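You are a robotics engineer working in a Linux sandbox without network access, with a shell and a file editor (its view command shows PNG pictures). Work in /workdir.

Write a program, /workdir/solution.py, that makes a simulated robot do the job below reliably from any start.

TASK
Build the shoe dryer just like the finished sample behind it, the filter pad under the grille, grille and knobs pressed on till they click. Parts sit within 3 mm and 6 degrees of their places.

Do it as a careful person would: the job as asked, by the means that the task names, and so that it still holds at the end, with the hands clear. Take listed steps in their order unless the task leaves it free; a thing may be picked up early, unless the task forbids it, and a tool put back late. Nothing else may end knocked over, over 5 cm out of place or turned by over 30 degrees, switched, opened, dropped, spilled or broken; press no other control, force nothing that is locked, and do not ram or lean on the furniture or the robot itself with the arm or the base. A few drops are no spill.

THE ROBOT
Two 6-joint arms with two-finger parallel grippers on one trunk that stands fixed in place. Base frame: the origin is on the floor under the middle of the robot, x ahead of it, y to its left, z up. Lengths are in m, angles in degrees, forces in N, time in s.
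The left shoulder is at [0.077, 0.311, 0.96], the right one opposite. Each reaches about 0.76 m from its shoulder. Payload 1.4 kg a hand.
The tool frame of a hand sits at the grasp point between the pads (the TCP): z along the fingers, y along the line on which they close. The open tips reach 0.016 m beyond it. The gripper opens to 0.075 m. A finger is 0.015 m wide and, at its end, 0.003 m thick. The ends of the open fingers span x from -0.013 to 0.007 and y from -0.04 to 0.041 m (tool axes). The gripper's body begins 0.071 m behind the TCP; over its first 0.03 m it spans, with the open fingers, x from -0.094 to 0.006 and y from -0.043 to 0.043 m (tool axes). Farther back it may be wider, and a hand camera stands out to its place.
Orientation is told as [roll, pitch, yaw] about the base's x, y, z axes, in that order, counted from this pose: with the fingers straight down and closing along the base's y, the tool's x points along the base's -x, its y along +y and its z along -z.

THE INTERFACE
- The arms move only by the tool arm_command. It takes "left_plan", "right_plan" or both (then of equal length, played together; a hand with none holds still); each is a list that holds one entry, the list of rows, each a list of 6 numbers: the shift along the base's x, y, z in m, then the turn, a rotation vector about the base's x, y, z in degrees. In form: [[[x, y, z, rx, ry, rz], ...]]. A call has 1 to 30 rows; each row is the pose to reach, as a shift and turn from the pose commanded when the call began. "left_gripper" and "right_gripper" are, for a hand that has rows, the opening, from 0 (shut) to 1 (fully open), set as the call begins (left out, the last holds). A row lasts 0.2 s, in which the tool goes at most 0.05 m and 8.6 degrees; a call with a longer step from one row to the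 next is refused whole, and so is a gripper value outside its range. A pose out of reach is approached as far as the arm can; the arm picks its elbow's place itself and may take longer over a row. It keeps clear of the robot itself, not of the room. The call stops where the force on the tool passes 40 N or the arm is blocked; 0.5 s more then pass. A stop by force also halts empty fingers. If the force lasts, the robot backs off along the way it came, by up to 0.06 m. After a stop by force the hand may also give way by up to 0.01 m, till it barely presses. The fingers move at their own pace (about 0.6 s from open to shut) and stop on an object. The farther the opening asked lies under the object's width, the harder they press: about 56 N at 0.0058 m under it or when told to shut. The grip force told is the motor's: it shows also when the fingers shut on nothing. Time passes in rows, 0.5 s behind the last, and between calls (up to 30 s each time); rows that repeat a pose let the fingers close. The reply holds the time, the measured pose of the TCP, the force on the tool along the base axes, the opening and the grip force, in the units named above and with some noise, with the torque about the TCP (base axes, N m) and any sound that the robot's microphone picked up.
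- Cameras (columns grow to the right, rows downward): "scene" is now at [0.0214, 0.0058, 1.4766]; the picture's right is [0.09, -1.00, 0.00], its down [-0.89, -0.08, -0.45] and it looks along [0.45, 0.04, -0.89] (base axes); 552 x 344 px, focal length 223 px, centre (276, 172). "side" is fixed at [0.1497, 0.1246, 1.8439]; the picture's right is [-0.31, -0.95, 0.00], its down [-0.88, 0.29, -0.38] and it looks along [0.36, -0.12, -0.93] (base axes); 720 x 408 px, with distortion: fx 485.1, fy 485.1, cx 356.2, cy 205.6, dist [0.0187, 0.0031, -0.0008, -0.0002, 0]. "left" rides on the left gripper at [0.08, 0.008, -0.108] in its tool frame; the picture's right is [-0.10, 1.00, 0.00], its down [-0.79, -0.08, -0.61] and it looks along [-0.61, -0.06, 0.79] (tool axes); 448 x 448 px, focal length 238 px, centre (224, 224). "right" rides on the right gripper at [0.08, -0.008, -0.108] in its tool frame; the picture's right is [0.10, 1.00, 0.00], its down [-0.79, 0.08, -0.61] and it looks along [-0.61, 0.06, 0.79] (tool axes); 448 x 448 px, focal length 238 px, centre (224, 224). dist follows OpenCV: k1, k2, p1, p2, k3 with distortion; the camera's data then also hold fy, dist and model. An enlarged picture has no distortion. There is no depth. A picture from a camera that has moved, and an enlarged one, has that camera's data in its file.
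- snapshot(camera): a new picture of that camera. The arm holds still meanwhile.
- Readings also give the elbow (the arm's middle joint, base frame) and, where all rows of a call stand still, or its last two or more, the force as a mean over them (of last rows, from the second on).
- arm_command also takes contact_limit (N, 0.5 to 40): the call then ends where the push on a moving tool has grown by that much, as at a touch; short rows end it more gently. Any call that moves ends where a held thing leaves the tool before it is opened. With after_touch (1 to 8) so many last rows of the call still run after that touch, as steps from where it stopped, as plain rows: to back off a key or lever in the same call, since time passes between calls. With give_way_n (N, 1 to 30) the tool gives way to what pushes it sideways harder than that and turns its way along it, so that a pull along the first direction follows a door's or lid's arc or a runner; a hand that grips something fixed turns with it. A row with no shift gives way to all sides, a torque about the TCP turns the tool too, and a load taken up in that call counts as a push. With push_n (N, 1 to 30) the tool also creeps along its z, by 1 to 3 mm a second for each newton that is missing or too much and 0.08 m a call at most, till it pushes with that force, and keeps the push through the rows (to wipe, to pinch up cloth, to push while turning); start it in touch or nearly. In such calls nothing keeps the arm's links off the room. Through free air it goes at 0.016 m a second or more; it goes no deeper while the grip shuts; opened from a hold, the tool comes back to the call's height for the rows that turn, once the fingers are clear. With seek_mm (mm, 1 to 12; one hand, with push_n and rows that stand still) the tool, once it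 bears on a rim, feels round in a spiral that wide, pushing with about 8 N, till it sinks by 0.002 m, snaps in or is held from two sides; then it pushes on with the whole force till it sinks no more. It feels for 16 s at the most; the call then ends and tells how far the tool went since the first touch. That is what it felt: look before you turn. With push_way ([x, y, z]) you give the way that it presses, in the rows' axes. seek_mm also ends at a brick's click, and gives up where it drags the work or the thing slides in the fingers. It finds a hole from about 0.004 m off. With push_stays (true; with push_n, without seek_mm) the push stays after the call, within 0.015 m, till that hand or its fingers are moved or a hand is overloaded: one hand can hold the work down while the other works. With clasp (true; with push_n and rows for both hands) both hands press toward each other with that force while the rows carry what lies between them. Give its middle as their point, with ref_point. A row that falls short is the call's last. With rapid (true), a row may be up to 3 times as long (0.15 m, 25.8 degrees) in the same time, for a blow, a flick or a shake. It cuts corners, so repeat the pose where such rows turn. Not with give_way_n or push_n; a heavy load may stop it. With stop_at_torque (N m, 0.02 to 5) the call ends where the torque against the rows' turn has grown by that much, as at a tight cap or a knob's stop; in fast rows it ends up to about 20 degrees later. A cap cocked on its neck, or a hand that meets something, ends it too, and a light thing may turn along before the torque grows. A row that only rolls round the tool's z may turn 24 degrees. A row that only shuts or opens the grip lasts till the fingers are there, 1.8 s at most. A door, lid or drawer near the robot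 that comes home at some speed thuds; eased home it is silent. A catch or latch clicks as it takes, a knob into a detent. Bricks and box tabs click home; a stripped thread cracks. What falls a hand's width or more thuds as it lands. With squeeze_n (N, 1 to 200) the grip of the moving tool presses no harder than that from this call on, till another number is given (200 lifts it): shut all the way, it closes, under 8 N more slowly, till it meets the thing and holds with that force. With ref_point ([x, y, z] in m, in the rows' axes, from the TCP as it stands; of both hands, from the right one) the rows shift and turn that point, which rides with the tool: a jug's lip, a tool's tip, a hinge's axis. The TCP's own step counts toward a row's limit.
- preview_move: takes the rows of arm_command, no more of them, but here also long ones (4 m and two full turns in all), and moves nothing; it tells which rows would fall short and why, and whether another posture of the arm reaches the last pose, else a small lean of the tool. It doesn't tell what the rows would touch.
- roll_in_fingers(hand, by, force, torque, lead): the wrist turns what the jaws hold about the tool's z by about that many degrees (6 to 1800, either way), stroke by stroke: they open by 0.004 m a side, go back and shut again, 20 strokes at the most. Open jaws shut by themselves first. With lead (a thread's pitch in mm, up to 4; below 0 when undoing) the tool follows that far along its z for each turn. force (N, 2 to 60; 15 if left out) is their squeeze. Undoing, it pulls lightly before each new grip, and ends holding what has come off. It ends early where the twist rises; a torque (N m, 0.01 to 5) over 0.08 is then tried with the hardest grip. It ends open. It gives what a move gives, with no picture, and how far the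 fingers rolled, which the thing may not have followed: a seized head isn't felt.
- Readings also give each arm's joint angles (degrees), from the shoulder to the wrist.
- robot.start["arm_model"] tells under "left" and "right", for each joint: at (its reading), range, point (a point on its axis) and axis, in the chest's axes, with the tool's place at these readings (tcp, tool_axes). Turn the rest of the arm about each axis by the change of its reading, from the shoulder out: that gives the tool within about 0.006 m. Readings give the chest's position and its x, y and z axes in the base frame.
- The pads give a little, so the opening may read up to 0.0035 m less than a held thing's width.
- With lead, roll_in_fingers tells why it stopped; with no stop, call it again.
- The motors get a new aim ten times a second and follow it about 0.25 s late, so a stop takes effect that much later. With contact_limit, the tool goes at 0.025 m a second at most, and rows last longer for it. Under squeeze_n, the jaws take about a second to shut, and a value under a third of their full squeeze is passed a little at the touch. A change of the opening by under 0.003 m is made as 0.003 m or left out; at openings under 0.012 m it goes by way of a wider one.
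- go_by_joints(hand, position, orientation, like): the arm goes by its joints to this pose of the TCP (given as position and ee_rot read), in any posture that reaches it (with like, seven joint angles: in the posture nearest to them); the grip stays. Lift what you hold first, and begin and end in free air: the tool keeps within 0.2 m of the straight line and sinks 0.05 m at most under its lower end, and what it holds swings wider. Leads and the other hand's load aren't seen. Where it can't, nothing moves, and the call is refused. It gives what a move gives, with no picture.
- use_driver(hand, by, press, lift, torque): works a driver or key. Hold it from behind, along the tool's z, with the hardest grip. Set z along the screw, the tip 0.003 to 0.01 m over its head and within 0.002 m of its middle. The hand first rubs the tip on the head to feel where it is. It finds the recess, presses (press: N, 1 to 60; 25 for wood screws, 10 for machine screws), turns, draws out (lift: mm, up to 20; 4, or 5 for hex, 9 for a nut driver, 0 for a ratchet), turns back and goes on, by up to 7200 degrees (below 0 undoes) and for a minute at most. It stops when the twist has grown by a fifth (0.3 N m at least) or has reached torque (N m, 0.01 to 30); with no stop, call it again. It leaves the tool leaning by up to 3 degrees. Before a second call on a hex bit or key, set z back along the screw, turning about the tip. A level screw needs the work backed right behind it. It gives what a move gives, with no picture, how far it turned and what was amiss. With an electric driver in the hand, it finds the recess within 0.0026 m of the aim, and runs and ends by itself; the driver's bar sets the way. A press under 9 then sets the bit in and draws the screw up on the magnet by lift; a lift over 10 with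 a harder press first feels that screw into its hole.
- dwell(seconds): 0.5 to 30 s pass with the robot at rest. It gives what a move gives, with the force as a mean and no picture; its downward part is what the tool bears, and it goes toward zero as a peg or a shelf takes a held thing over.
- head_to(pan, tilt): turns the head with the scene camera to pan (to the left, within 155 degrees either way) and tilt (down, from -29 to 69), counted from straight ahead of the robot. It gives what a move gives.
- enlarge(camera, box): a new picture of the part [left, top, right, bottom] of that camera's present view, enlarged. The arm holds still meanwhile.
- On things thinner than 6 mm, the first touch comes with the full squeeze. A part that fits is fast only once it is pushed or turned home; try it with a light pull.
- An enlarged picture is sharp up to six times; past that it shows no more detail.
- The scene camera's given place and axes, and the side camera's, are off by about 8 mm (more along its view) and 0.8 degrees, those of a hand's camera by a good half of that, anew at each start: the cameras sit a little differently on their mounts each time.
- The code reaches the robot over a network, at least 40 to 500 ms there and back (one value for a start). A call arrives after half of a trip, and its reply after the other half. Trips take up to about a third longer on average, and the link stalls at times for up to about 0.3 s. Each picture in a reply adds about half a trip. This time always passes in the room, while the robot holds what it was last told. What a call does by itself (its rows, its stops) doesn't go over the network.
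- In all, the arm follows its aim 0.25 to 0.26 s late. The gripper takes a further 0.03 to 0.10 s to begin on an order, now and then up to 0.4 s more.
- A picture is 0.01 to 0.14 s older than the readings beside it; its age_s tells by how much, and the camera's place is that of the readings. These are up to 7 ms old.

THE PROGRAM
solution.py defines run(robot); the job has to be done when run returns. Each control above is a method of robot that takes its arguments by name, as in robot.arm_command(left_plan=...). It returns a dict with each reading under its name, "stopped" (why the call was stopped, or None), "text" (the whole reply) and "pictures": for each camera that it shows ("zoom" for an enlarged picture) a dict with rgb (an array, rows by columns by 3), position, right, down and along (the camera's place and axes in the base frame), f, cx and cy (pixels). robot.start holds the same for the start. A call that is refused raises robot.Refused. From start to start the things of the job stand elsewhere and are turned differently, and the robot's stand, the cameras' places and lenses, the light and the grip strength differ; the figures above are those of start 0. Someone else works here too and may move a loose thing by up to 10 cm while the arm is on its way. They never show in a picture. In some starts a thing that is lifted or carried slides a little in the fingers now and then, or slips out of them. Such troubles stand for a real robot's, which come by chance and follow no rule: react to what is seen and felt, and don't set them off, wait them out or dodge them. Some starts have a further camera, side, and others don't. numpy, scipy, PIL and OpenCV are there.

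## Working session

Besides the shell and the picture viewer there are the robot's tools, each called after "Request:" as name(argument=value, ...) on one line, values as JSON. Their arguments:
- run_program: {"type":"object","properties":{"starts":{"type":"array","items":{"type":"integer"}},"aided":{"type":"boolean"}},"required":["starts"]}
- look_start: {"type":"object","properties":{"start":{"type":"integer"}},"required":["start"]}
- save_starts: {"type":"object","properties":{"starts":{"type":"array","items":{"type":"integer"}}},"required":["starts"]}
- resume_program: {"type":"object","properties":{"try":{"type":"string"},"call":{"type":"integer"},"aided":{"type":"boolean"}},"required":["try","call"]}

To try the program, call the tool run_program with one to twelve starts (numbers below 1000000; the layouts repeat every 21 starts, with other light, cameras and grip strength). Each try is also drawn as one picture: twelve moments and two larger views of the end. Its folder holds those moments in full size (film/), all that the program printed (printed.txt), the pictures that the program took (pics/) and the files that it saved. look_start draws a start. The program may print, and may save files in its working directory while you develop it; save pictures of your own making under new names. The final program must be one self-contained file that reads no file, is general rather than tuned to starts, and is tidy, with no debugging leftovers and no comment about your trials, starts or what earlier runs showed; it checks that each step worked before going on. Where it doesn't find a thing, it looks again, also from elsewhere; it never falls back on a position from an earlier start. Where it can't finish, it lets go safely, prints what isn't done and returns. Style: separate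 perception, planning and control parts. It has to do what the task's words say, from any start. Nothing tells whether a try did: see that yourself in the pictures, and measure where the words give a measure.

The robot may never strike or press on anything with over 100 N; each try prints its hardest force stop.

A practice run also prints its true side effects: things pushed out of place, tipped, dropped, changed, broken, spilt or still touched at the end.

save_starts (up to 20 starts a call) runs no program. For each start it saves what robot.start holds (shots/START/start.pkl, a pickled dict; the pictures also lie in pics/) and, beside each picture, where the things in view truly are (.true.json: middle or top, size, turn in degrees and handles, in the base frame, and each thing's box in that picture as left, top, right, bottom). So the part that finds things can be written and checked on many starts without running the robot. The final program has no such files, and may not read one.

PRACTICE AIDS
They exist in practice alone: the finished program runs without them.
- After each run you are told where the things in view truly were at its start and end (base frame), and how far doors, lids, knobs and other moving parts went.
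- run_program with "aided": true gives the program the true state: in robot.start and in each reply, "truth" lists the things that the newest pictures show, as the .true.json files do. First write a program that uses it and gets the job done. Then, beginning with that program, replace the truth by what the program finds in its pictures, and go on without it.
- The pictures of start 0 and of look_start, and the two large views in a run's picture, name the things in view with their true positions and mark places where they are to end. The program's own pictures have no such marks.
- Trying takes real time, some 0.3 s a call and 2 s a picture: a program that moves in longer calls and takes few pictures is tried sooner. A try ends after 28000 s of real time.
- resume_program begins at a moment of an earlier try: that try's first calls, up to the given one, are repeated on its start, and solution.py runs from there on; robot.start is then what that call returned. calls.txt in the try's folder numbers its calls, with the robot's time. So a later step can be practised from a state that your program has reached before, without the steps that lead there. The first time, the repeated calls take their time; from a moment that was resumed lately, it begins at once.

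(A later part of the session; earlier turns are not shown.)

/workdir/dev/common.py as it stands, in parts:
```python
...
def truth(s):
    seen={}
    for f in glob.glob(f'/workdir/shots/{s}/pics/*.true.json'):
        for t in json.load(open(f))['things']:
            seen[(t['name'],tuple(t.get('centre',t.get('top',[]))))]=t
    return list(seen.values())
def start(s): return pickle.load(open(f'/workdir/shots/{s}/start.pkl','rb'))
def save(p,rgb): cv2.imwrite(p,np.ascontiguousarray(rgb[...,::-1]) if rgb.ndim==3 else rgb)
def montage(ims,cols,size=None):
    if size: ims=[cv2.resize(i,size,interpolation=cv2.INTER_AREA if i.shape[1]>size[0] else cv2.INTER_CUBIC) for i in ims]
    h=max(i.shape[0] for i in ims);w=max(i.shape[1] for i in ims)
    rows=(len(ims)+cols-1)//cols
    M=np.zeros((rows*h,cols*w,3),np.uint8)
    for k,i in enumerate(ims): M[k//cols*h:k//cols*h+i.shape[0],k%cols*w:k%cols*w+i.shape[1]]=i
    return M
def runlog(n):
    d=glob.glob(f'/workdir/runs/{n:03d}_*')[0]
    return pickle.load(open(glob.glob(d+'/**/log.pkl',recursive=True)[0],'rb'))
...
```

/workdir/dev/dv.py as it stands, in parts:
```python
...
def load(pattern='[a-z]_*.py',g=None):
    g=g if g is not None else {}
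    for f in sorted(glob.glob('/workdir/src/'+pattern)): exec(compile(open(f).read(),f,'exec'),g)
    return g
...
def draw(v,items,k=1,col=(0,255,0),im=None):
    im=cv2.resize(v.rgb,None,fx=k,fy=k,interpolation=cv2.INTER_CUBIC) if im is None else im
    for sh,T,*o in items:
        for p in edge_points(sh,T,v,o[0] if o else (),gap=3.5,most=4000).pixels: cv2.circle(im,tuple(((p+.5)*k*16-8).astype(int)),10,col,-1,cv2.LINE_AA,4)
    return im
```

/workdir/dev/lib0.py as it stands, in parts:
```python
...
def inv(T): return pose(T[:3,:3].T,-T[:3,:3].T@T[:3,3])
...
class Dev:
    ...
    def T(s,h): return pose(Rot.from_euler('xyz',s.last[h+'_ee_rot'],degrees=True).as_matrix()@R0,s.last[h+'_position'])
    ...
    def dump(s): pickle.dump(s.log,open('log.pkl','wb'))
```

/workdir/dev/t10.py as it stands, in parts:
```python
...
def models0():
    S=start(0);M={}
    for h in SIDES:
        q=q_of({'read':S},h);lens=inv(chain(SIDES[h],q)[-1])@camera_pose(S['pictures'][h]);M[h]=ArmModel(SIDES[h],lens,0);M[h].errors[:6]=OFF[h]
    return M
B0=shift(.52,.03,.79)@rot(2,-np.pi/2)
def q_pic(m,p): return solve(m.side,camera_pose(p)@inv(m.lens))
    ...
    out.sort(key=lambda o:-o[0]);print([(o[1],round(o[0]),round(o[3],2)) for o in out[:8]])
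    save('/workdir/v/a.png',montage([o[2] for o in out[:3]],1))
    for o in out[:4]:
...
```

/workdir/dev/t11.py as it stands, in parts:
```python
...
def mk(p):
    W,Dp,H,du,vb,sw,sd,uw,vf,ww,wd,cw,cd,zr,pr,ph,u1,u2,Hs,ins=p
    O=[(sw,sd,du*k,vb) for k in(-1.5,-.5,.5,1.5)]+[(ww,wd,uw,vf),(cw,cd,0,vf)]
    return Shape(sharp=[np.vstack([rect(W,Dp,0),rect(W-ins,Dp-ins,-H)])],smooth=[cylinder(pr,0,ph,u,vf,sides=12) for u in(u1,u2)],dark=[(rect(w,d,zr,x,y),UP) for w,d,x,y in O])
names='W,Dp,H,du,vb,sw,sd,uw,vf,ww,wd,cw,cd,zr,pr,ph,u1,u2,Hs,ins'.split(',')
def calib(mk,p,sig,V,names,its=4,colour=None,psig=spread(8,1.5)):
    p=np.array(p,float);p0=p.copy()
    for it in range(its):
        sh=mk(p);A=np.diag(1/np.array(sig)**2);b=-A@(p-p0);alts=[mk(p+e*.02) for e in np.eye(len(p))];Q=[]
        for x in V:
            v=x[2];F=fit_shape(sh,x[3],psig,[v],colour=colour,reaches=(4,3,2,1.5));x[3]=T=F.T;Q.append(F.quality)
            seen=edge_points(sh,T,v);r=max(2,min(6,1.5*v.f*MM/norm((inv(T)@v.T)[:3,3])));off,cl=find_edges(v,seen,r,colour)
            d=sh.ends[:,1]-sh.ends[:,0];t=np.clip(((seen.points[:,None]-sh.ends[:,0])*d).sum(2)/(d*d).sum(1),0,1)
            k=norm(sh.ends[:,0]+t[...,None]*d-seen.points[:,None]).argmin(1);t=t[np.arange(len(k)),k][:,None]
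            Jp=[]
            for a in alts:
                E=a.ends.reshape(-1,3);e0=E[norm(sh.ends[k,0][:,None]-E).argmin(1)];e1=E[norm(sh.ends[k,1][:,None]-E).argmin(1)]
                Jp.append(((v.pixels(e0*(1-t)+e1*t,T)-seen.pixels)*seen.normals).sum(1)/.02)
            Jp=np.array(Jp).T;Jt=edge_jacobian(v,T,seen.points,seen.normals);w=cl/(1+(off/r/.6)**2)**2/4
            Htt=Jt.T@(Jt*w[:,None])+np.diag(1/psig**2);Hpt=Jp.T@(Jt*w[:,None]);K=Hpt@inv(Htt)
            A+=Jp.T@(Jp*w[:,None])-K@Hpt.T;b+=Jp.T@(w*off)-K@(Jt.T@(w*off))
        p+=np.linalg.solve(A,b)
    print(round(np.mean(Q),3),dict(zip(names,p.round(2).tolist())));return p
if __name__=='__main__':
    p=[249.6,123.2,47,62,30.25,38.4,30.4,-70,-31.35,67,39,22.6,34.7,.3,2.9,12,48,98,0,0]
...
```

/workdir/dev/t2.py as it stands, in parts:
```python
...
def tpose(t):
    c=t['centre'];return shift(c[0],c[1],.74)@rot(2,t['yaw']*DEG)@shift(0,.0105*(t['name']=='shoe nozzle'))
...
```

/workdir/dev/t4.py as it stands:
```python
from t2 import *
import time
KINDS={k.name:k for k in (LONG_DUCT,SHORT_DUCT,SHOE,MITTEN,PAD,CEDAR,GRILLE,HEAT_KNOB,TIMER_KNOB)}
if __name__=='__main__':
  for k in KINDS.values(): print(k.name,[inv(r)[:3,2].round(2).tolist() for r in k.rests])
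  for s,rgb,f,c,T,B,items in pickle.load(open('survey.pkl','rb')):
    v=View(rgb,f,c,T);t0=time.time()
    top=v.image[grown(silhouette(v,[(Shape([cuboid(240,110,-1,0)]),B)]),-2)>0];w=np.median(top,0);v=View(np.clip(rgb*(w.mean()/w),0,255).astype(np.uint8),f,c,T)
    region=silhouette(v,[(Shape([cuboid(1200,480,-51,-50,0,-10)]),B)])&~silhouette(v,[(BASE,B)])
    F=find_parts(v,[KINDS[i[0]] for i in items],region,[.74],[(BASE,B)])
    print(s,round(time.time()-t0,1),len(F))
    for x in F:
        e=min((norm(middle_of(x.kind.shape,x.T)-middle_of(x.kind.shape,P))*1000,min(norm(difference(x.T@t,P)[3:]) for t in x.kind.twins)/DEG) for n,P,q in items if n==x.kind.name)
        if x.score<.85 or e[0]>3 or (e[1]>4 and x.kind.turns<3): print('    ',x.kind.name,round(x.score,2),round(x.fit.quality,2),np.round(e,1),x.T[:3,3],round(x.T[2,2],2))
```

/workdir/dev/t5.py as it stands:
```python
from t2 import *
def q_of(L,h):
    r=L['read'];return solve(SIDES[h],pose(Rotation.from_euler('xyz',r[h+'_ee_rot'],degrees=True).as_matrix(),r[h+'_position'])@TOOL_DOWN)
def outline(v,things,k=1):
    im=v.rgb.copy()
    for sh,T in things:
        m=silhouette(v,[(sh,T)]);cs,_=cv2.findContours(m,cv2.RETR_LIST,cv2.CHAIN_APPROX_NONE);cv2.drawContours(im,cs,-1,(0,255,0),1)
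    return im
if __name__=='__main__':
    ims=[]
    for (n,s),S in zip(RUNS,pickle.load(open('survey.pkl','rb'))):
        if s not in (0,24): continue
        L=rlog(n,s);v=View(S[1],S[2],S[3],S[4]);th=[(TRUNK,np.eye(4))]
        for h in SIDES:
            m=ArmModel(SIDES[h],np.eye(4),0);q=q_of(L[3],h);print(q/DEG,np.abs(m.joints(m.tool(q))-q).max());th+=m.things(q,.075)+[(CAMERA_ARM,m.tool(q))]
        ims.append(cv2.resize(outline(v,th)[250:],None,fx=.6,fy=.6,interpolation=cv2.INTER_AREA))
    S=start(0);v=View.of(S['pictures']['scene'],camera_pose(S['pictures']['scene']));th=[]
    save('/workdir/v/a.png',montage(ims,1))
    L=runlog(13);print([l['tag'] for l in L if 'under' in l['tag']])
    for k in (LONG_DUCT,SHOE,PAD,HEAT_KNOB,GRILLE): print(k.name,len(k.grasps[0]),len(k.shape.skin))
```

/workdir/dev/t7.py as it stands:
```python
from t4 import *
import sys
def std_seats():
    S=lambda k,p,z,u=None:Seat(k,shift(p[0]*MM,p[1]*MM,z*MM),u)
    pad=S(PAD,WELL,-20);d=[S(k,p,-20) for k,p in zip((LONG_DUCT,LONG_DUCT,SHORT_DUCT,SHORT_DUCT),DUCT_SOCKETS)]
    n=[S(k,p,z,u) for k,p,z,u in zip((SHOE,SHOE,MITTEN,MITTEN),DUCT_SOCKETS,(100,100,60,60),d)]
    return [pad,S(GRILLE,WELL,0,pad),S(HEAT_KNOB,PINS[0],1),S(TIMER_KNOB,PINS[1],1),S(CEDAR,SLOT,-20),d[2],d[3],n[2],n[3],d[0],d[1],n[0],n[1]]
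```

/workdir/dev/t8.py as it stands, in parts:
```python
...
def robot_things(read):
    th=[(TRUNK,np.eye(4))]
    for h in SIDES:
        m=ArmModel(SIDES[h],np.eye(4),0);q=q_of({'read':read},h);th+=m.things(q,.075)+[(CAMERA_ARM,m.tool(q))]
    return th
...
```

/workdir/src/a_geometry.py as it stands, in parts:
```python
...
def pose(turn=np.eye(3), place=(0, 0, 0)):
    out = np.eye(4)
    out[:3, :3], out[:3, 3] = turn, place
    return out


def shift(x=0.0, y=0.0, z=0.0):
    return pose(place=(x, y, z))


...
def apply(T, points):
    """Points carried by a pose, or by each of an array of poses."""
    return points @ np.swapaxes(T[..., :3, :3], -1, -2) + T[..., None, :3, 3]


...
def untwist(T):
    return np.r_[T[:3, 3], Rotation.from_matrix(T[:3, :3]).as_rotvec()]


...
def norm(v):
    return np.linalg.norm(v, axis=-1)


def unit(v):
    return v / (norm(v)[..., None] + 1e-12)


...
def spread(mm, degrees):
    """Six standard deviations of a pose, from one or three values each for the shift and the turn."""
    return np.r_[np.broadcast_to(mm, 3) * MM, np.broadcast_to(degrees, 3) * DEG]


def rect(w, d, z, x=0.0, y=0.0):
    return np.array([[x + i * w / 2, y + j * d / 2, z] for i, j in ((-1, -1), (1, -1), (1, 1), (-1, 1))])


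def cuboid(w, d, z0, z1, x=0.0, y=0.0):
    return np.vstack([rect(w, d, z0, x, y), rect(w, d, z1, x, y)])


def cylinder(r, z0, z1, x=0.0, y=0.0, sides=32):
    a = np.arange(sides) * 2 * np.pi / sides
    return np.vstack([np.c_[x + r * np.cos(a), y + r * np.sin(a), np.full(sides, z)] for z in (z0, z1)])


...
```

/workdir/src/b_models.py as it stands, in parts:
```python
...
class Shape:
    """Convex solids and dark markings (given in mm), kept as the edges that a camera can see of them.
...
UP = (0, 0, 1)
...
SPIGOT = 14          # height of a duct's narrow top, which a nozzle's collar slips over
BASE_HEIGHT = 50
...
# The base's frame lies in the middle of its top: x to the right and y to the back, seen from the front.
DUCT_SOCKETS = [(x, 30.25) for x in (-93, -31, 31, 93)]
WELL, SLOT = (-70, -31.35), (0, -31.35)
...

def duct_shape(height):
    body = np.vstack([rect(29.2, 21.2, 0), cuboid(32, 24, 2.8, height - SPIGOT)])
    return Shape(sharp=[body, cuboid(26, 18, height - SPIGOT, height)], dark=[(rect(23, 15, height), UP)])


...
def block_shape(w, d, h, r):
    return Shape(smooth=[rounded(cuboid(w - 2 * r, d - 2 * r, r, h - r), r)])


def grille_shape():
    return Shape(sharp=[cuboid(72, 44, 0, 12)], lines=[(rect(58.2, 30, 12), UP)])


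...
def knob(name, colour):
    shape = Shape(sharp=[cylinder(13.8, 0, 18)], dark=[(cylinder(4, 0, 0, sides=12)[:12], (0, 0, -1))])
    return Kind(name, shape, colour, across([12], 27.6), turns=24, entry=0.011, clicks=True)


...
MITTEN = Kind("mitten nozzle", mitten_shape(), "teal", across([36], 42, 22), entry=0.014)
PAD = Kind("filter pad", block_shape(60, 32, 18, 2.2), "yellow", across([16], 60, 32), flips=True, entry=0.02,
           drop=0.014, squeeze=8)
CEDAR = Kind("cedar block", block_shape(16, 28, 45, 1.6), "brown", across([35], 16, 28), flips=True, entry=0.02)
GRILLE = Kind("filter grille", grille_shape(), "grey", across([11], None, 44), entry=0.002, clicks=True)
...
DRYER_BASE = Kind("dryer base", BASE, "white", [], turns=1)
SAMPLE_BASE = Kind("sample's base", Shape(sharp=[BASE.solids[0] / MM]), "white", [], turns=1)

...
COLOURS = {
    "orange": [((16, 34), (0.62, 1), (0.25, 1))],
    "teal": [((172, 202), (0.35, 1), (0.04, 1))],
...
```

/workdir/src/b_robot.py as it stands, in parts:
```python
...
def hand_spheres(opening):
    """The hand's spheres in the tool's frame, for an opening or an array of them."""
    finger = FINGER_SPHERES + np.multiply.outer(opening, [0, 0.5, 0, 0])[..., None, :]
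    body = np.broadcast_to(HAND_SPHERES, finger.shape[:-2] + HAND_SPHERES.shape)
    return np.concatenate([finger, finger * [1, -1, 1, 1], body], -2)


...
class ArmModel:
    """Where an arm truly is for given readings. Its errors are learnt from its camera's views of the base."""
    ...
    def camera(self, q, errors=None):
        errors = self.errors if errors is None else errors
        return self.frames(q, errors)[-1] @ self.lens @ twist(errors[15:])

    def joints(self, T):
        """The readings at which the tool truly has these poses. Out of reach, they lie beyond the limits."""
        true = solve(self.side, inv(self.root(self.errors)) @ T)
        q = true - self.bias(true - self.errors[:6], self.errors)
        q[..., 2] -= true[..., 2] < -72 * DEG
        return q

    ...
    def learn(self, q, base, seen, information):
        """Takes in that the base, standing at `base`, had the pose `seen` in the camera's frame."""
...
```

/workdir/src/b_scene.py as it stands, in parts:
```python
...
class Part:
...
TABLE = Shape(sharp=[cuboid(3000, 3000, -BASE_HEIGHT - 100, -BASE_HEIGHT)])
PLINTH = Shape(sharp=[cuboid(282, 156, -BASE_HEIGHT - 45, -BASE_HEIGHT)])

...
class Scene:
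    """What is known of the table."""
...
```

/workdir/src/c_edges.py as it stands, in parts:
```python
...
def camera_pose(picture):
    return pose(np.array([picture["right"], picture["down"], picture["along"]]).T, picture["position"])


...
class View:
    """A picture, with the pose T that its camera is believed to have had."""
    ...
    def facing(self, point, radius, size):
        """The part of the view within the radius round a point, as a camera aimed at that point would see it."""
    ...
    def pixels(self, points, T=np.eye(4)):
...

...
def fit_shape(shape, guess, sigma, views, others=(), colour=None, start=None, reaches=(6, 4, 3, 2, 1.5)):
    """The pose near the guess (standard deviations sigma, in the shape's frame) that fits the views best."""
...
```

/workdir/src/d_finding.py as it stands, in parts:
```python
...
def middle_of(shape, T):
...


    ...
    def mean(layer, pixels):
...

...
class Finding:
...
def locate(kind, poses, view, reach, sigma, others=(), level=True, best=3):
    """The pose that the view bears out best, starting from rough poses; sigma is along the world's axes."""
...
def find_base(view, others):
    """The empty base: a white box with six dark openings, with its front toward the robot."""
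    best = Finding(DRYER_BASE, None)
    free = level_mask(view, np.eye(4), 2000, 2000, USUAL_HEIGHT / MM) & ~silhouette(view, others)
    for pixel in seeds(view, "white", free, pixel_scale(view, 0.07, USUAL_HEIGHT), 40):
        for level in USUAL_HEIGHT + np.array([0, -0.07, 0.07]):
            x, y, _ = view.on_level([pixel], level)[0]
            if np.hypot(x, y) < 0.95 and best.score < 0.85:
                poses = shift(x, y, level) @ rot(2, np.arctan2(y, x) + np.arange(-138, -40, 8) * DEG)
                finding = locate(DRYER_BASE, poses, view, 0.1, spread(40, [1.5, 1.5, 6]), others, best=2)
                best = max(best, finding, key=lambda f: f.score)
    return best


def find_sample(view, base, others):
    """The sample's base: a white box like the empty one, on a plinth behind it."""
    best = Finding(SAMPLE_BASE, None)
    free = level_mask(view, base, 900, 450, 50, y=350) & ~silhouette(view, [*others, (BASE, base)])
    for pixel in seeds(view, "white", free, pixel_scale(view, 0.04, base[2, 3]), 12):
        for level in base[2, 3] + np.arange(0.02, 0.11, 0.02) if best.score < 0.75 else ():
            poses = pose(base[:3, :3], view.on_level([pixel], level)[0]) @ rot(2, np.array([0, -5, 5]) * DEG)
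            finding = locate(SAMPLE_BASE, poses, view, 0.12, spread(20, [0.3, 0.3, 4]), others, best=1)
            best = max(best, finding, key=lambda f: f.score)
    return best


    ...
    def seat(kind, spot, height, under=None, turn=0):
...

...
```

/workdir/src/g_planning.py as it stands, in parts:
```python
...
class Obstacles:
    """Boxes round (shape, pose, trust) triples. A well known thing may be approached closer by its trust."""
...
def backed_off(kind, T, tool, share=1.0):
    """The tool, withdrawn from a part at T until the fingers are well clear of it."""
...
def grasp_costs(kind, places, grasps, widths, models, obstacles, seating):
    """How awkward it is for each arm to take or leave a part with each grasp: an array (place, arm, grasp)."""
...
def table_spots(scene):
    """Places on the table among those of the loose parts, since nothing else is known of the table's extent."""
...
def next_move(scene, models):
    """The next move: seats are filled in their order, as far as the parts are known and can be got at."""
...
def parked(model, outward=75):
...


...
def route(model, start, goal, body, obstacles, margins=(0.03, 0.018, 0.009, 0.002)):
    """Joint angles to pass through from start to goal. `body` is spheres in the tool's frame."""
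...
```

```bash
cd /workdir && python3 - <<'E'
p='/workdir/src/b_models.py';s=open(p).read()
a=s.index('DUCT_SOCKETS =');b=s.index('def duct_shape')
s=s[:a]+'''DUCT_SOCKETS = [(x, 30.2) for x in (-93, -31, 31, 93)]
WELL, SLOT = (-70, -31.7), (0, -31.7)
PINS = [(48, -31.7), (98, -31.7)]
OPENINGS = [(38.6, 30.6, *p) for p in DUCT_SOCKETS] + [(67.1, 39.1, *WELL), (22.8, 34.9, *SLOT)]
HOUSING = cuboid(249.8, 123.7, -46, 0)
BASE = Shape(sharp=[HOUSING], smooth=[cylinder(2.85, 0, 12, *p, sides=12) for p in PINS],
             dark=[(rect(w, d, 0.5, x, y), UP) for w, d, x, y in OPENINGS])
SAMPLE = Shape(sharp=[HOUSING], dark=[(rect(72, 44, 6, *WELL), UP)]
               + [(rect(3.2, 27, -61.9, 51.3 + 7 * i, -23.5)[:, [0, 2, 1]], (0, -1, 0)) for i in range(9)])


'''+s[b:]
s=s.replace('Shape(sharp=[BASE.solids[0] / MM])','SAMPLE')
open(p,'w').write(s)
p='/workdir/src/b_scene.py';s=open(p).read()
s=s.replace('-BASE_HEIGHT - 45, -BASE_HEIGHT','-BASE_HEIGHT - 70, -BASE_HEIGHT')
open(p,'w').write(s)
E
cd dev; python3 t8.py | grep -v "^     [a-z]"; cat > t12.py <<'E'
from t10 import *
from t4 import KINDS
M=models0();V=[]
for l in runlog(6):
    h=l['tag'].split(':')[1];q=q_pic(M[h],l['pic']);v=View.of(l['pic'],M[h].camera(q))
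    F=fit_shape(BASE,B0,spread(8,1.5),[v],reaches=(10,6,4,3,2,1.5));V.append([h,q,inv(v.T)@F.T,F.information])
TR={}
for t in truth(0): TR.setdefault(t['name'].split()[0],[]).append(t)
for name,root in (('free',spread(15,[.3,.3,1])),('tight',spread(1,.1))):
  for h in ('left','right'):
    m=M[h];m.PRIOR=np.r_[m.PRIOR[:9],root,m.PRIOR[15:]];m.sightings=[];m.errors[:]=0
    W=[x for x in V if x[0]==h]
    for x in W[::3]: m.learn(x[1],B0,x[2],x[3])
    r=np.array([untwist(inv(B0)@m.camera(x[1])@x[2]) for x in W])/spread(1,1);print(name,h,r.std(0),m.errors/np.r_[[DEG]*9,spread(1,1),spread(1,1)])
  E={}
  for l in runlog(7):
    v=View.of(l['pic'],m.camera(q_pic(m,l['pic'])));k=l['tag'].split(':')[0]
    t=min(TR[k],key=lambda t:norm(v.pixels(np.array([t['centre']]))[0]-224));K=KINDS[t['name']];P=tpose(t)
    F=locate(K,[P],v,.008,spread(6,[1,1,3]));E.setdefault(k,[]).append(np.r_[(middle_of(K.shape,F.T)-middle_of(K.shape,P))*1000,F.score])
  for k,e in E.items(): print('  ',k,np.mean(e,0),np.std(e,0))
E
python3 t12.py
```

```text
0 base 0.81 [-8.02 13.06  4.56  0.31 -0.05 -0.17] 3.1
    0.756304144859314   sample [  0.02 290.67  68.18] True 3.0 [201.85 207.02 211.74]
    13 2.8
3 base 0.87 [ 8.72 -0.59  9.25  0.2  -0.77  0.34] 0.9
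    0.7434754371643066   sample [  0.19 291.53  67.16] True 5.0 [217.23 221.39 220.11]
    10 5.7
24 base 0.75 [ -4.73  -6.87 -14.15  -0.63  -0.    -0.02] 2.2
    0.7258888483047485   sample [  0.03 289.64  67.89] True 5.2 [193.63 201.74 202.26]
    12 3.0
1 base 0.72 [-5.14 -9.36 -1.87 -0.42  0.02 -0.78] 5.2
    0.656774491071701   sample [  0.23 290.54  68.  ] True 4.5 [193.8  199.94 202.3 ]
    13 6.0
12 base 0.74 [-7.27 13.29  2.14  0.26 -0.13  0.4 ] 3.9
    0.648123249411583   sample [  0.06 290.24  68.02] True 4.3 [189.6  192.37 191.81]
    13 2.8
13 base 0.76 [ 0.04 -8.33  6.01 -0.42 -0.59 -0.94] 4.4
    0.7109623849391937   sample [ -0.23 291.    67.04] True 5.2 [211.59 216.59 218.12]
    13 3.5
15 base 0.66 [  2.75   5.11 -12.28  -0.12  -0.07   0.27] 3.8
    0.6928762197494507   sample [  0.01 290.26  67.84] True 4.9 [165.04 188.99 192.98]
    13 3.8
16 base 0.88 [-2.52 -1.84 -9.48 -0.39  0.07 -0.61] 1.6
    0.7529150247573853   sample [  0.31 289.95  67.49] True 2.6 [234.32 243.27 245.31]
    13 2.9
18 base 0.9 [ 1.66  5.61  6.67  0.04 -0.51  0.19] 1.5
    0.7458871603012085   sample [  0.31 291.24  66.9 ] True 5.3 [218.64 223.41 222.27]
    13 2.7
free left [1.04 1.22 0.71 0.19 0.27 0.27] [  0.38   0.06   1.09  -5.17  -0.81   5.52   0.99   0.61  -0.1  -16.82  -4.3   11.55   0.19   0.     0.17  -4.44   1.05  -0.56   0.61  -0.14   0.23]
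free right [0.8  0.67 0.77 0.11 0.14 0.1 ] [-0.11  0.12  0.66 -1.55  0.68 -2.81  0.14  0.52  0.47 -3.49  1.88  2.16 -0.34 -0.54 -0.05  1.34 -2.83 -1.81 -0.4  -0.11 -0.24]Traceback (most recent call last):
  File "/workdir/dev/t12.py", line 18, in <module>
    t=min(TR[k],key=lambda t:norm(v.pixels(np.array([t['centre']]))[0]-224));K=KINDS[t['name']];P=tpose(t)
          ~~^^^
KeyError: 'pad'
```

```bash
cd /workdir/dev && sed -i "s/for t in truth(0): TR.setdefault(t\['name'\].split()\[0\],\[\]).append(t)/for t in truth(0): TR.setdefault(t['name'].replace('filter ','').split()[0],[]).append(t)/" t12.py && python3 t12.py
```

```text
free left [1.04 1.22 0.71 0.19 0.27 0.27] [  0.38   0.06   1.09  -5.17  -0.81   5.52   0.99   0.61  -0.1  -16.82  -4.3   11.55   0.19   0.     0.17  -4.44   1.05  -0.56   0.61  -0.14   0.23]
free right [0.8  0.67 0.77 0.11 0.14 0.1 ] [-0.11  0.12  0.66 -1.55  0.68 -2.81  0.14  0.52  0.47 -3.49  1.88  2.16 -0.34 -0.54 -0.05  1.34 -2.83 -1.81 -0.4  -0.11 -0.24]
   shoe [ 0.67 -1.41 -0.27  0.65] [1.19 0.99 1.42 0.16]
   mitten [-0.65 -0.14 -0.85  0.93] [0.81 1.22 1.19 0.05]
   cedar [-0.42  0.15 -1.5   0.7 ] [1.18 0.41 0.78 0.36]
   short [ 0.77 -0.5  -0.42  0.9 ] [0.45 0.59 1.38 0.07]
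   long [-0.98 -0.64 -0.45  0.85] [1.22 1.35 0.69 0.05]
   pad [-0.84 -1.21 -3.34  0.93] [1.37 2.8  4.92 0.05]
   grille [ 0.3   1.52 -0.19  0.84] [0.49 0.74 1.79 0.06]
   timer [-1.62 -0.43 -2.84  0.93] [1.33 2.41 1.   0.05]
tight left [0.86 1.21 0.73 0.22 0.28 0.26] [-0.19 -1.74  1.   -3.83 -0.75  4.95  2.79 -0.27 -0.97 -9.41 -0.81  0.32  0.06  0.   -0.   -4.96  3.05 -1.85  0.67 -0.01  0.34]
tight right [0.76 0.72 1.58 0.19 0.19 0.13] [ 0.18  0.08  0.86 -1.33  0.47 -2.64 -0.86  0.11  0.27 -0.67  0.3  -0.02 -0.12 -0.13  0.    2.18 -2.15 -2.45 -0.43 -0.27 -0.39]
   shoe [ 2.54 -0.77 -2.16  0.64] [5.54 0.85 2.29 0.18]
   mitten [-0.53  0.02 -2.34  0.93] [1.03 1.27 2.04 0.04]
   cedar [ 1.53  3.97 -3.28  0.7 ] [3.08 5.26 1.34 0.37]
   short [ 1.51  0.35 -2.7   0.9 ] [0.74 0.47 2.56 0.07]
   long [-0.54 -0.64 -2.63  0.85] [1.39 1.36 1.26 0.05]
   pad [-1.2  -1.81 -4.1   0.93] [1.89 2.62 4.66 0.05]
   grille [ 1.    1.04 -0.72  0.82] [2.35 0.41 2.73 0.08]
   timer [-1.65 -1.1  -4.16  0.93] [1.41 2.6  1.1  0.05]
```

```bash
cd /workdir/dev && cat > t13.py <<'E'
from t10 import *
from t4 import KINDS
M=models0();h='right';m=M[h];m.errors[:]=0
for l in runlog(6):
    if l['tag'].split(':')[1]!=h: continue
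    q=q_pic(m,l['pic']);v=View.of(l['pic'],m.camera(q));F=fit_shape(BASE,B0,spread(8,1.5),[v],reaches=(40,28,20,14,10,6,4,3,2,1.5))
    if F.quality>.8: m.learn(q,B0,inv(v.T)@F.T,F.information)
print(len(m.sightings))
TR={}
for t in truth(0): TR.setdefault(t['name'].replace('filter ','').split()[0],[]).append(t)
G={}
for l in runlog(7):
    v=View.of(l['pic'],m.camera(q_pic(m,l['pic'])));k=l['tag'].split(':')[0]
    t=min(TR[k],key=lambda t:norm(v.pixels(np.array([t['centre']]))[0]-224));K=KINDS[t['name']];P=tpose(t)
    F=locate(K,[P],v,.008,spread(1.5,[1,1,3]));G.setdefault(k,[]).append((v,F))
pickle.dump({k:[(v.rgb,v.f,v.centre,v.T,F.T,F.kind.name) for v,F in L] for k,L in G.items()},open('views7b.pkl','wb'))
ims=[]
for k in ('shoe','pad','timer','cedar'):
    for v,F in G[k][:9 if k=='shoe' else 4]:
        w=v.facing(middle_of(F.kind.shape,F.T),F.kind.shape.radius*1.25,224);im=draw(w,[(F.kind.shape,F.T)]);cv2.putText(im,f'{F.fit.quality:.2f} {2*F.score-F.fit.quality:.2f}',(3,14),0,.5,(255,255,255));ims.append(im)
save('/workdir/v/a.png',montage(ims,7))
E
python3 t13.py
```

```text
26
```

View /workdir/v/a.png

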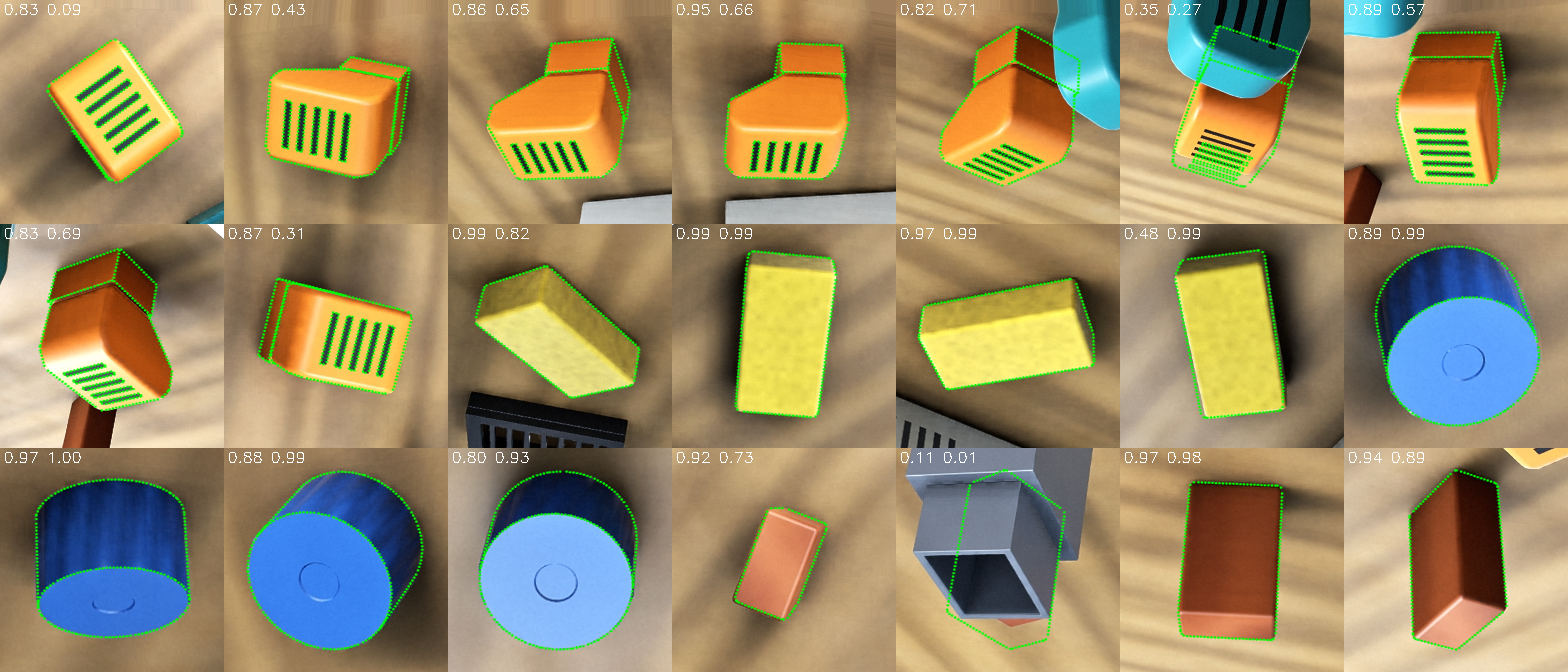

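```bash
cd /workdir/dev && sed -i 's/^M=models0();V=\[\]$/M=models0();V=[]/' t11.py && cat > t14.py <<'E'
from t10 import *
src=open('t11.py').read();exec(src[src.index('def calib'):src.index("if __name__")])
G=pickle.load(open('views7b.pkl','rb'))
def go(k,mk,p,sig,names,skip=(),colour=None):
    V=[[0,0,View(*x[:4]),x[4]] for i,x in enumerate(G[k]) if i not in skip]
    P0=[x[3].copy() for x in V]
    p=calib(mk,p,sig,V,names.split(),colour=colour,its=5,psig=spread(3,1))
    sh=mk(p);out=[]
    for x,P in zip(V,P0):
        F=fit_shape(sh,x[3],spread(10,2),[x[2]],colour=colour,reaches=(4,3,2,1.5));c=middle_of(sh,F.T);way=unit(c-x[2].T[:3,3])
        out.append(((c[2]-.74-sh.middle[2])/way[2]*1000,F.quality))
    print('    depth err, q',np.array(out).T)
go('timer',lambda p:Shape(sharp=[np.vstack([cylinder(p[0],p[1],p[1])[:32],cylinder(p[2],0,0)[:32]])]),[13.8,18,13.8],[.001,1,1],'r h rb',colour='blue')
go('pad',lambda p:block_shape(*p),[60,32,18,2.2],[.001,1,1,1],'w d h r',colour='yellow')
go('cedar',lambda p:block_shape(*p),[16,28,45,1.6],[1,1,.001,1],'w d h r',skip=(1,),colour='brown')
go('grille',lambda p:Shape(sharp=[cuboid(p[0],p[1],0,p[2])],lines=[(rect(p[3],p[4],p[2]),UP)]),[72,44,12,58.2,30],[.001,1,1,1,1],'w d h iw id',colour='grey')
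def duct(p,H):
    w,d,ch,sp,sw,sd,iw,idd,cz=p
    return Shape(sharp=[np.vstack([rect(w-ch,d-ch,0),cuboid(w,d,cz,H-sp)]),cuboid(sw,sd,H-sp,H)],dark=[(rect(iw,idd,H),UP)])
for k,H in(('short',94),('long',134)): go(k,lambda p:duct(p,H),[32,24,2.8,14,26,18,23,15,2.8],[1]*9,'w d ch sp sw sd iw id cz',colour='grey')
E
python3 t14.py
```

```text
0.884 {'r': 13.8, 'h': 18.19, 'rb': 13.65}
    depth err, q [[0.77 0.58 2.57 3.54]
 [0.87 0.95 0.89 0.81]]
0.973 {'w': 60.0, 'd': 31.89, 'h': 18.11, 'r': 2.59}
    depth err, q [[-3.68 -2.45 -2.65 -2.74]
 [ 0.99  0.98  0.95  0.98]]
0.946 {'w': 16.0, 'd': 27.87, 'h': 45.0, 'r': 1.57}
    depth err, q [[ 1.71 -0.87 -1.94]
 [ 0.96  0.97  0.92]]
0.877 {'w': 72.0, 'd': 43.76, 'h': 11.56, 'iw': 58.24, 'id': 29.76}
    depth err, q [[-2.19 -1.67 -1.24 -2.05]
 [ 0.81  0.96  0.95  0.78]]
0.919 {'w': 31.75, 'd': 23.91, 'ch': 2.74, 'sp': 14.02, 'sw': 25.87, 'sd': 17.81, 'iw': 23.12, 'id': 14.9, 'cz': 2.76}
    depth err, q [[-2.06 -2.32 -2.63 -2.4 ]
 [ 0.95  0.84  0.93  0.95]]
0.899 {'w': 31.8, 'd': 23.9, 'ch': 2.62, 'sp': 14.02, 'sw': 25.98, 'sd': 18.05, 'iw': 23.05, 'id': 14.96, 'cz': 2.9}
    depth err, q [[-2.91 -2.13 -1.49 -0.43]
 [ 0.89  0.94  0.83  0.93]]
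```

```bash
cd /workdir && python3 - <<'E'
p='/workdir/src/b_models.py';s=open(p).read()
s=s.replace("cylinder(13.8, 0, 18)","cylinder(13.6, 0, 18)").replace("block_shape(60, 32, 18, 2.2)","block_shape(60, 31.9, 18.1, 2.5)").replace("block_shape(16, 28, 45, 1.6)","block_shape(16, 27.9, 45, 1.6)")
s=s.replace("cuboid(72, 44, 0, 12)], lines=[(rect(58.2, 30, 12)","cuboid(72, 43.8, 0, 11.8)], lines=[(rect(58.2, 29.8, 11.8)").replace("cuboid(32, 24, 2.8, height - SPIGOT)","cuboid(31.85, 23.9, 2.8, height - SPIGOT)")
s=s.replace('''"orange": [((16, 34), (0.62, 1), (0.25, 1))],''','''"orange": [((14, 34), (0.62, 1), (0.2, 1)), ((25, 44), (0.55, 1), (0.88, 1))],''')
open(p,'w').write(s)
p='/workdir/src/d_finding.py';s=open(p).read()
s=s.replace("best.score < 0.85:\n                poses = shift(x, y, level)","best.score < 0.7:\n                poses = shift(x, y, level)").replace("if best.score < 0.75 else ():\n            poses = pose(base","if best.score < 0.68 else ():\n            poses = pose(base")
open(p,'w').write(s)
E
cd dev && cat > t15.py <<'E'
from t8 import *
out={}
for s in range(20):
    S=start(s);R=robot_things(S);best=None
    for c in ('scene','side'):
        if c not in S['pictures']: continue
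        p=S['pictures'][c];v=View(cv2.resize(p['rgb'],None,fx=2,fy=2,interpolation=cv2.INTER_CUBIC),p['f']*2,(p['cx']*2-.5,p['cy']*2-.5),camera_pose(p));F=find_base(v,R)
        if best is None or F.score>best.score: best=F
        if F.score>.65: break
    T=best.T;yaw=np.arctan2(T[1,0],T[0,0])/DEG;print(s,round(best.score,2),T[:3,3],round(yaw),len(truth(s)),S['head pan, tilt'])
    out[s]=shift(T[0,3],T[1,3],.79)@rot(2,round(yaw/15)*15*DEG)
pickle.dump(out,open('bases.pkl','wb'))
E
python3 t15.py
```

```text
0 0.83 [0.51 0.04 0.8 ] -90 13 [4.9, 63.2]
1 0.76 [ 0.56 -0.18  0.79] -91 16 [-23.2, 62.0]
2 0.9 [ 0.5  -0.12  0.78] -91 15 [-7.0, 57.7]
3 0.78 [0.43 0.46 0.8 ] -45 14 [38.2, 45.5]
4 0.8 [ 0.53 -0.02  0.78] -90 13 [0.7, 57.2]
5 0.9 [ 0.55 -0.07  0.78] -89 14 [-6.4, 54.9]
6 0.86 [ 0.52 -0.02  0.78] -90 14 [-2.4, 57.7]
7 0.77 [ 0.62 -0.13  0.78] -91 14 [-19.9, 54.1]
8 0.84 [ 0.47 -0.26  0.79] -90 14 [-15.0, 58.7]
9 0.89 [0.53 0.09 0.8 ] -89 14 [4.7, 57.4]
10 0.91 [ 0.52 -0.06  0.8 ] -90 14 [0.8, 58.9]
11 0.89 [ 0.56 -0.01  0.79] -90 14 [-2.3, 54.9]
12 0.76 [ 0.61 -0.11  0.79] -90 14 [-7.5, 54.8]
13 0.73 [ 0.56 -0.18  0.8 ] -91 14 [-15.6, 54.7]
14 0.84 [0.62 0.   0.78] -90 14 [-5.9, 58.8]
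15 0.78 [ 0.52 -0.02  0.78] -90 13 [-10.8, 52.2]
16 0.84 [ 0.51 -0.12  0.78] -91 16 [-12.1, 62.4]
17 0.71 [0.51 0.08 0.8 ] -90 13 [4.3, 50.5]
18 0.92 [ 0.52 -0.11  0.8 ] -90 15 [-16.6, 57.7]
19 0.89 [0.53 0.03 0.78] -91 13 [3.8, 49.2]
```

```bash
cd /workdir/dev && ls ../src && cat > t16.py <<'E'
from t7 import *
def scene_of(s):
    B=pickle.load(open('bases.pkl','rb'))[s];seats=std_seats();S=B@shift(0,.29,.068)
    sc=Scene(B,[(PLINTH,S),(BASE,S)]+[(x.kind.shape,S@x.place) for x in seats],seats)
    seen=[]
    for t in truth(s):
        if t['name'] in KINDS and not any(norm(np.array(t['centre'])-c)<.01 for c in seen):
            seen.append(t['centre']);sc.parts.append(Part(KINDS[t['name']],tpose(t)))
    sc.spots=table_spots(sc)
    return sc,[ArmModel(k,np.eye(4),np.arctan2(B[1,1],B[0,1])) for k in SIDES.values()]
def tl(T): return round(np.degrees(np.arccos(-T[2,2]))*(1 if T[2,0]<=0 else -1))
if __name__=='__main__':
  for s in map(int,sys.argv[1:]):
    sc,M=scene_of(s);t0=time.time();out=[];bad=0
    for n in range(30):
        if not sc.open_seats: break
        m=next_move(sc,M)
        if m is None: out.append('STUCK '+str([x.kind.name for x in sc.open_seats]));break
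        mod=M[m.arm];k=m.part.kind
        q=[parked(mod),mod.joints(backed_off(k,m.part.T,m.part.T@m.grasp)),mod.joints(shift(z=LIFT)@m.part.T@m.grasp),mod.joints(shift(z=LIFT+k.entry*bool(m.seat))@m.place@m.grasp),mod.joints(backed_off(k,m.place,m.place@m.grasp))]
        r1=route(mod,q[0],q[1],hand_spheres(m.width+.02),Obstacles.of(sc))
        body=np.vstack([hand_spheres(m.width),np.c_[apply(inv(m.grasp),k.shape.skin),np.zeros(len(k.shape.skin))]])
        r2=route(mod,q[2],q[3],body,Obstacles.of(sc,[m.part]))
        out.append(f"{k.name.replace('filter ','')[:3]}{'LR'[m.arm]}{'' if m.seat else '*'}:{m.cost:.1f}/{tl(m.part.T@m.grasp)}>{tl(m.place@m.grasp)}")
        m.part.T=m.place
        if m.seat: m.seat.part=m.part
        r3=route(mod,q[4],q[0],hand_spheres(m.width+.008),Obstacles.of(sc))
        if any(r is None for r in(r1,r2,r3)): out[-1]+=' NOROUTE'+str([r is None for r in(r1,r2,r3)])
    print(s,len(sc.parts),f'{time.time()-t0:.0f}s',len(out),' '.join(out),flush=True)
E
(OMP_NUM_THREADS=1 timeout 550 python3 t16.py 0 1 2 3 4 5 6 7 8 9 > /tmp/a.txt 2>&1 & OMP_NUM_THREADS=1 timeout 550 python3 t16.py 10 11 12 13 14 15 16 17 18 19 > /tmp/b.txt 2>&1; wait); cat /tmp/a.txt /tmp/b.txt
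```

```text
a_geometry.py
b_models.py
b_robot.py
b_scene.py
c_edges.py
d_finding.py
g_planning.py
0 13 22s 15 padL:1.5/0>0 griL:1.6/0>0 heaL:1.5/-7>-7 timR:1.4/0>0 cedR:1.3/30>30 shoL:1.1/30>30 shoR:1.1/30>30 mitL:1.2/38>38 mitR:1.3/-30>-30 lonL:1.1/23>23 lonL:1.9/52>52 shoR*:2.1/8>7 shoL:1.1/30>30 shoL*:2.1/15>15 shoL:1.1/30>30
1 13 29s 15 padR:2.6/30>30 griR:1.7/0>0 heaR:2.0/38>38 timR:1.4/0>0 cedR:1.1/8>8 shoR:1.1/30>30 shoR*:2.1/23>23 shoR:1.0/22>23 mitR:1.5/30>30 mitL*:2.3/0>0 mitR:1.3/30>30 lonR:1.2/38>38 shoR*:2.3/0>0 shoR:1.3/38>38 STUCK ['long duct', 'shoe nozzle']
2 13 21s 14 padR:1.5/8>8 griR:1.7/0>0 heaR:1.6/23>23 timR:1.4/0>0 cedR:1.1/8>8 shoR:1.0/15>15 shoR:1.0/23>23 mitR:1.3/-30>-30 lonR:1.1/30>30 lonL:1.7/52>52 mitR:2.1/52>52 shoL*:2.2/0>0 shoR:1.2/38>38 STUCK ['shoe nozzle']
3 13 14s 13 padL:1.4/0>0 griL:1.8/15>15 heaL:1.4/0>0 timL:1.6/23>23 cedL:2.6/60>60 shoL:1.0/23>23 shoL:1.1/30>30 mitL:1.0/15>15 mitL:1.2/38>38 lonL:1.0/8>8 lonL:1.0/15>15 shoL:1.0/15>15 STUCK ['shoe nozzle']
4 13 18s 13 padL:1.6/15>15 griL:1.9/8>8 heaL:1.8/30>30 timR:1.4/0>0 cedR:1.3/30>30 shoL:1.4/45>45 mitR:1.7/38>38 lonL:1.1/30>30 lonL:1.4/38>38 shoL:1.6/38>38 shoR*:2.4/0>0 shoR:1.4/45>45 STUCK ['short duct', 'mitten nozzle']
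5 13 38s 18 padR:1.7/23>23 griR:2.1/30>30 heaL:1.9/38>38 timR:1.4/0>0 cedR:1.1/15>15 shoR:1.1/30>30 shoL*:2.1/23>23 shoR:1.1/23>23 mitR:1.2/38>38 mitL*:2.4/30>30 mitR:1.3/30>30 lonR*:2.3/23>23 lonL:1.2/37>38 lonL*:3.0/60>60 lonR:1.4/38>38 shoL:1.4/45>45 shoR*:2.4/0>0 shoR:1.4/45>45
6 13 23s 15 padR:1.8/30>30 griL:1.7/8>8 heaL:1.8/30>30 timR:1.4/0>0 cedR:1.1/15>15 shoR:1.4/45>45 shoL:1.8/52>52 mitR:1.2/30>30 mitL*:2.3/0>0 mitR:1.3/30>30 lonL:1.1/30>30 lonL:1.7/52>52 shoL:1.2/30>30 shoR*:2.3/0>0 shoL:1.3/38>38
7 13 25s 17 padR*:2.9/15>15 padR:1.8/30>30 griR*:4.7/15>15 griR:2.5/-38>-38 heaR:2.4/38>38 timR:1.6/23>23 cedR:1.6/45>45 shoR:1.2/38>38 shoR:2.0/30>30 mitR:1.4/45>45 mitR:1.4/38>38 lonR:1.6/52>52 lonL*:2.7/45>45 lonR:1.5/45>45 shoR:1.7/52>52 shoL*:2.6/-7>-7 shoR:1.6/53>52
8 13 17s 14 padR:1.5/8>8 griR:1.6/0>0 heaR:1.4/0>0 timR:1.4/0>0 cedR:1.4/38>38 shoR:1.0/8>8 shoR:1.1/23>23 mitR:1.0/15>15 mitR:1.2/15>15 lonR:1.1/30>30 lonL*:2.6/52>52 lonR:1.2/15>15 shoR:1.1/30>30 shoR:2.0/-15>-15
9 13 28s 14 padL:1.4/0>0 griL:1.6/0>0 heaL:1.5/-7>-7 timR:1.5/-15>-15 cedR:1.4/38>38 shoL:1.1/30>30 shoR:1.2/38>38 mitL:1.4/45>45 lonL:1.0/23>23 lonR:2.6/68>68 shoL:1.1/30>30 shoR*:4.2/60>60 shoL:1.1/30>30 STUCK ['mitten nozzle']
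10 13 24s 17 padL:1.7/23>23 griL:1.9/23>23 heaR:1.8/30>30 timR:1.4/0>0 cedR:1.1/15>15 shoR:1.0/23>23 shoL*:2.1/23>23 shoR:1.0/22>23 mitR:1.1/30>30 mitL*:2.3/0>0 mitR:1.3/22>23 lonR:1.5/45>45 lonL*:2.8/52>52 lonR:1.4/37>38 shoR:1.8/52>52 shoL*:2.2/15>15 shoR:1.2/38>38
11 13 25s 17 padL:1.8/30>30 griL:1.9/23>23 heaL:1.8/30>30 timR:1.5/0>0 shoR:1.2/38>38 shoL*:2.5/45>45 shoR:1.1/30>30 mitL*:2.4/0>0 mitR:1.4/45>45 lonL:1.2/38>38 lonR:1.7/52>52 mitR*:2.6/45>45 mitR:1.4/37>38 shoL:1.3/38>38 shoR*:2.4/0>0 shoL:1.4/45>45 STUCK ['cedar block']
12 13 25s 14 padR:1.8/30>30 heaR:1.9/30>30 timR:1.6/-7>-7 cedR:1.3/30>30 shoR:1.4/38>38 shoL*:2.2/23>23 shoR:1.2/38>38 mitR:1.4/45>45 lonR:2.4/68>68 lonR*:2.7/45>45 lonR:1.5/45>45 shoR:2.2/52>52 shoR:1.6/52>52 STUCK ['filter grille', 'mitten nozzle']
13 13 26s 15 padR:1.6/0>0 griR:1.7/0>0 heaR:1.4/0>0 timR:1.4/0>0 shoR:1.1/23>23 shoR:1.0/23>23 cedR:1.5/45>45 mitR:1.2/30>30 mitL*:2.3/0>0 mitR:1.3/30>30 lonR:1.2/38>38 lonR:1.6/45>45 shoR:1.3/38>38 shoL*:2.6/52>52 shoR:1.2/38>38
14 13 14s 10 padR:2.6/52>52 heaL:2.1/45>45 timR:1.8/30>30 cedR:1.5/45>45 shoR:1.6/52>52 mitR:1.7/52>52 lonL:1.4/45>45 lonL:1.7/52>52 shoL:1.7/52>52 STUCK ['filter grille', 'short duct', 'mitten nozzle', 'shoe nozzle']
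15 13 13s 14 padL:1.5/8>8 griL:1.7/8>8 heaL:1.8/30>30 timR:1.4/0>0 cedR:1.1/15>15 shoL:1.6/52>52 shoR:1.9/60>60 mitR:1.2/30>30 mitL*:2.3/8>8 mitR:1.3/30>30 lonL:1.1/30>30 lonR:1.5/38>38 shoL:1.4/30>30 shoR:1.4/45>45
16 13 16s 14 padR:1.5/8>8 griR:1.7/8>8 heaR:1.5/15>15 timR:1.4/0>0 cedR:1.1/0>0 shoR:1.0/15>15 shoL*:2.0/0>0 shoR:1.0/15>15 mitR:1.0/23>23 mitR:1.7/45>45 lonR:1.2/38>38 lonL:1.7/52>52 shoL:1.4/45>45 shoR:1.4/-38>-38
17 13 43s 17 padL:1.4/0>0 griL:1.6/0>0 heaL:1.4/0>0 timR:1.4/0>0 cedR:1.3/30>30 shoL:1.1/23>23 shoR:1.1/30>30 mitL:1.1/30>30 mitR:1.4/38>38 lonR*:2.1/30>30 lonL:1.0/15>15 lonL*:3.5/75>75 lonL:1.3/30>30 shoL*:2.1/0>0 shoL:1.1/23>23 shoR*:2.1/8>7 shoL:1.1/30>30
18 13 30s 16 padR:1.5/8>8 griR:1.7/8>8 heaR:1.7/-7>-7 timR:1.4/0>0 cedR:1.1/15>15 shoR:1.2/38>38 shoR:2.1/45>45 mitR:1.0/23>23 lonL:1.2/38>38 mitL*:2.4/38>38 mitR:1.3/23>23 lonR*:2.3/23>23 lonR:1.3/30>30 shoR:1.7/38>38 shoL*:2.1/15>15 shoR:1.1/30>30
19 13 11s 13 padL:1.9/38>38 griL:1.6/0>0 heaL:1.6/-15>-15 timR:1.4/0>0 cedR:1.3/30>30 shoL:1.2/38>38 shoR:1.1/30>30 mitL:1.4/38>38 mitR:1.3/30>30 lonL:1.0/23>23 lonR:1.7/52>52 shoL:1.1/30>30 shoL:1.2/38>38
```

```bash
cd /workdir/dev && cat > t17.py <<'E'
from t16 import *
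for s in range(20):
    sc,M=scene_of(s)
    for p in sc.parts:
        k=p.kind;G,W=k.grasps
        c=grasp_costs(k,p.T[None],G,W,M,Obstacles([(TABLE,sc.base,.004)]),False)[0]
        c2=grasp_costs(k,p.T[None],G,W,M,Obstacles.of(sc,sc.parts),False)[0]
        c3=grasp_costs(k,p.T[None],G,W,M,Obstacles.of(sc,[p]),False)[0]
        if c3.min()>1.5:
            d=[p.T[:2,3]-[.06,.3*x] for x in(1,-1)];i=np.argmin(norm(np.array(d)));yaw=np.arctan2(p.T[1,0],p.T[0,0])
            print(s,k.name,p.T[:2,3],'rel base',(inv(sc.base)@p.T)[:2,3],'r',round(norm(d[i]),3),'yaw-az',round((yaw-np.arctan2(d[i][1],d[i][0]))/DEG%180),'cost free/base/all',np.array([c.min(),c2.min(),c3.min()]))
E
python3 t17.py
```

```text
1 long duct [ 0.73 -0.03] rel base [-0.15  0.17] r 0.723 yaw-az 154 cost free/base/all [0.51 0.92  inf]
2 mitten nozzle [0.55 0.1 ] rel base [-0.23  0.05] r 0.53 yaw-az 103 cost free/base/all [0.01 0.01  inf]
3 mitten nozzle [0.66 0.24] rel base [0.32 0.  ] r 0.598 yaw-az 147 cost free/base/all [0.06 0.06  inf]
4 mitten nozzle [0.68 0.09] rel base [-0.12  0.15] r 0.65 yaw-az 9 cost free/base/all [0.11  inf  inf]
9 mitten nozzle [0.63 0.07] rel base [0.01 0.1 ] r 0.613 yaw-az 135 cost free/base/all [0.11  inf  inf]
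11 mitten nozzle [ 0.7 -0.3] rel base [0.29 0.14] r 0.637 yaw-az 165 cost free/base/all [0.11 0.11  inf]
11 cedar block [ 0.72 -0.08] rel base [0.07 0.16] r 0.693 yaw-az 67 cost free/base/all [0.72  inf  inf]
12 mitten nozzle [0.74 0.13] rel base [-0.23  0.12] r 0.698 yaw-az 148 cost free/base/all [inf inf inf]
12 filter grille [0.6  0.09] rel base [-0.2  -0.01] r 0.582 yaw-az 118 cost free/base/all [0.66 0.66  inf]
13 cedar block [ 0.71 -0.33] rel base [0.15 0.15] r 0.654 yaw-az 97 cost free/base/all [0.11 0.11  inf]
14 short duct [0.76 0.15] rel base [-0.15  0.13] r 0.712 yaw-az 107 cost free/base/all [0.39  inf  inf]
14 shoe nozzle [ 0.79 -0.23] rel base [0.24 0.17] r 0.735 yaw-az 119 cost free/base/all [inf inf inf]
18 mitten nozzle [0.68 0.22] rel base [-0.33  0.15] r 0.622 yaw-az 23 cost free/base/all [0.08 0.08  inf]
```

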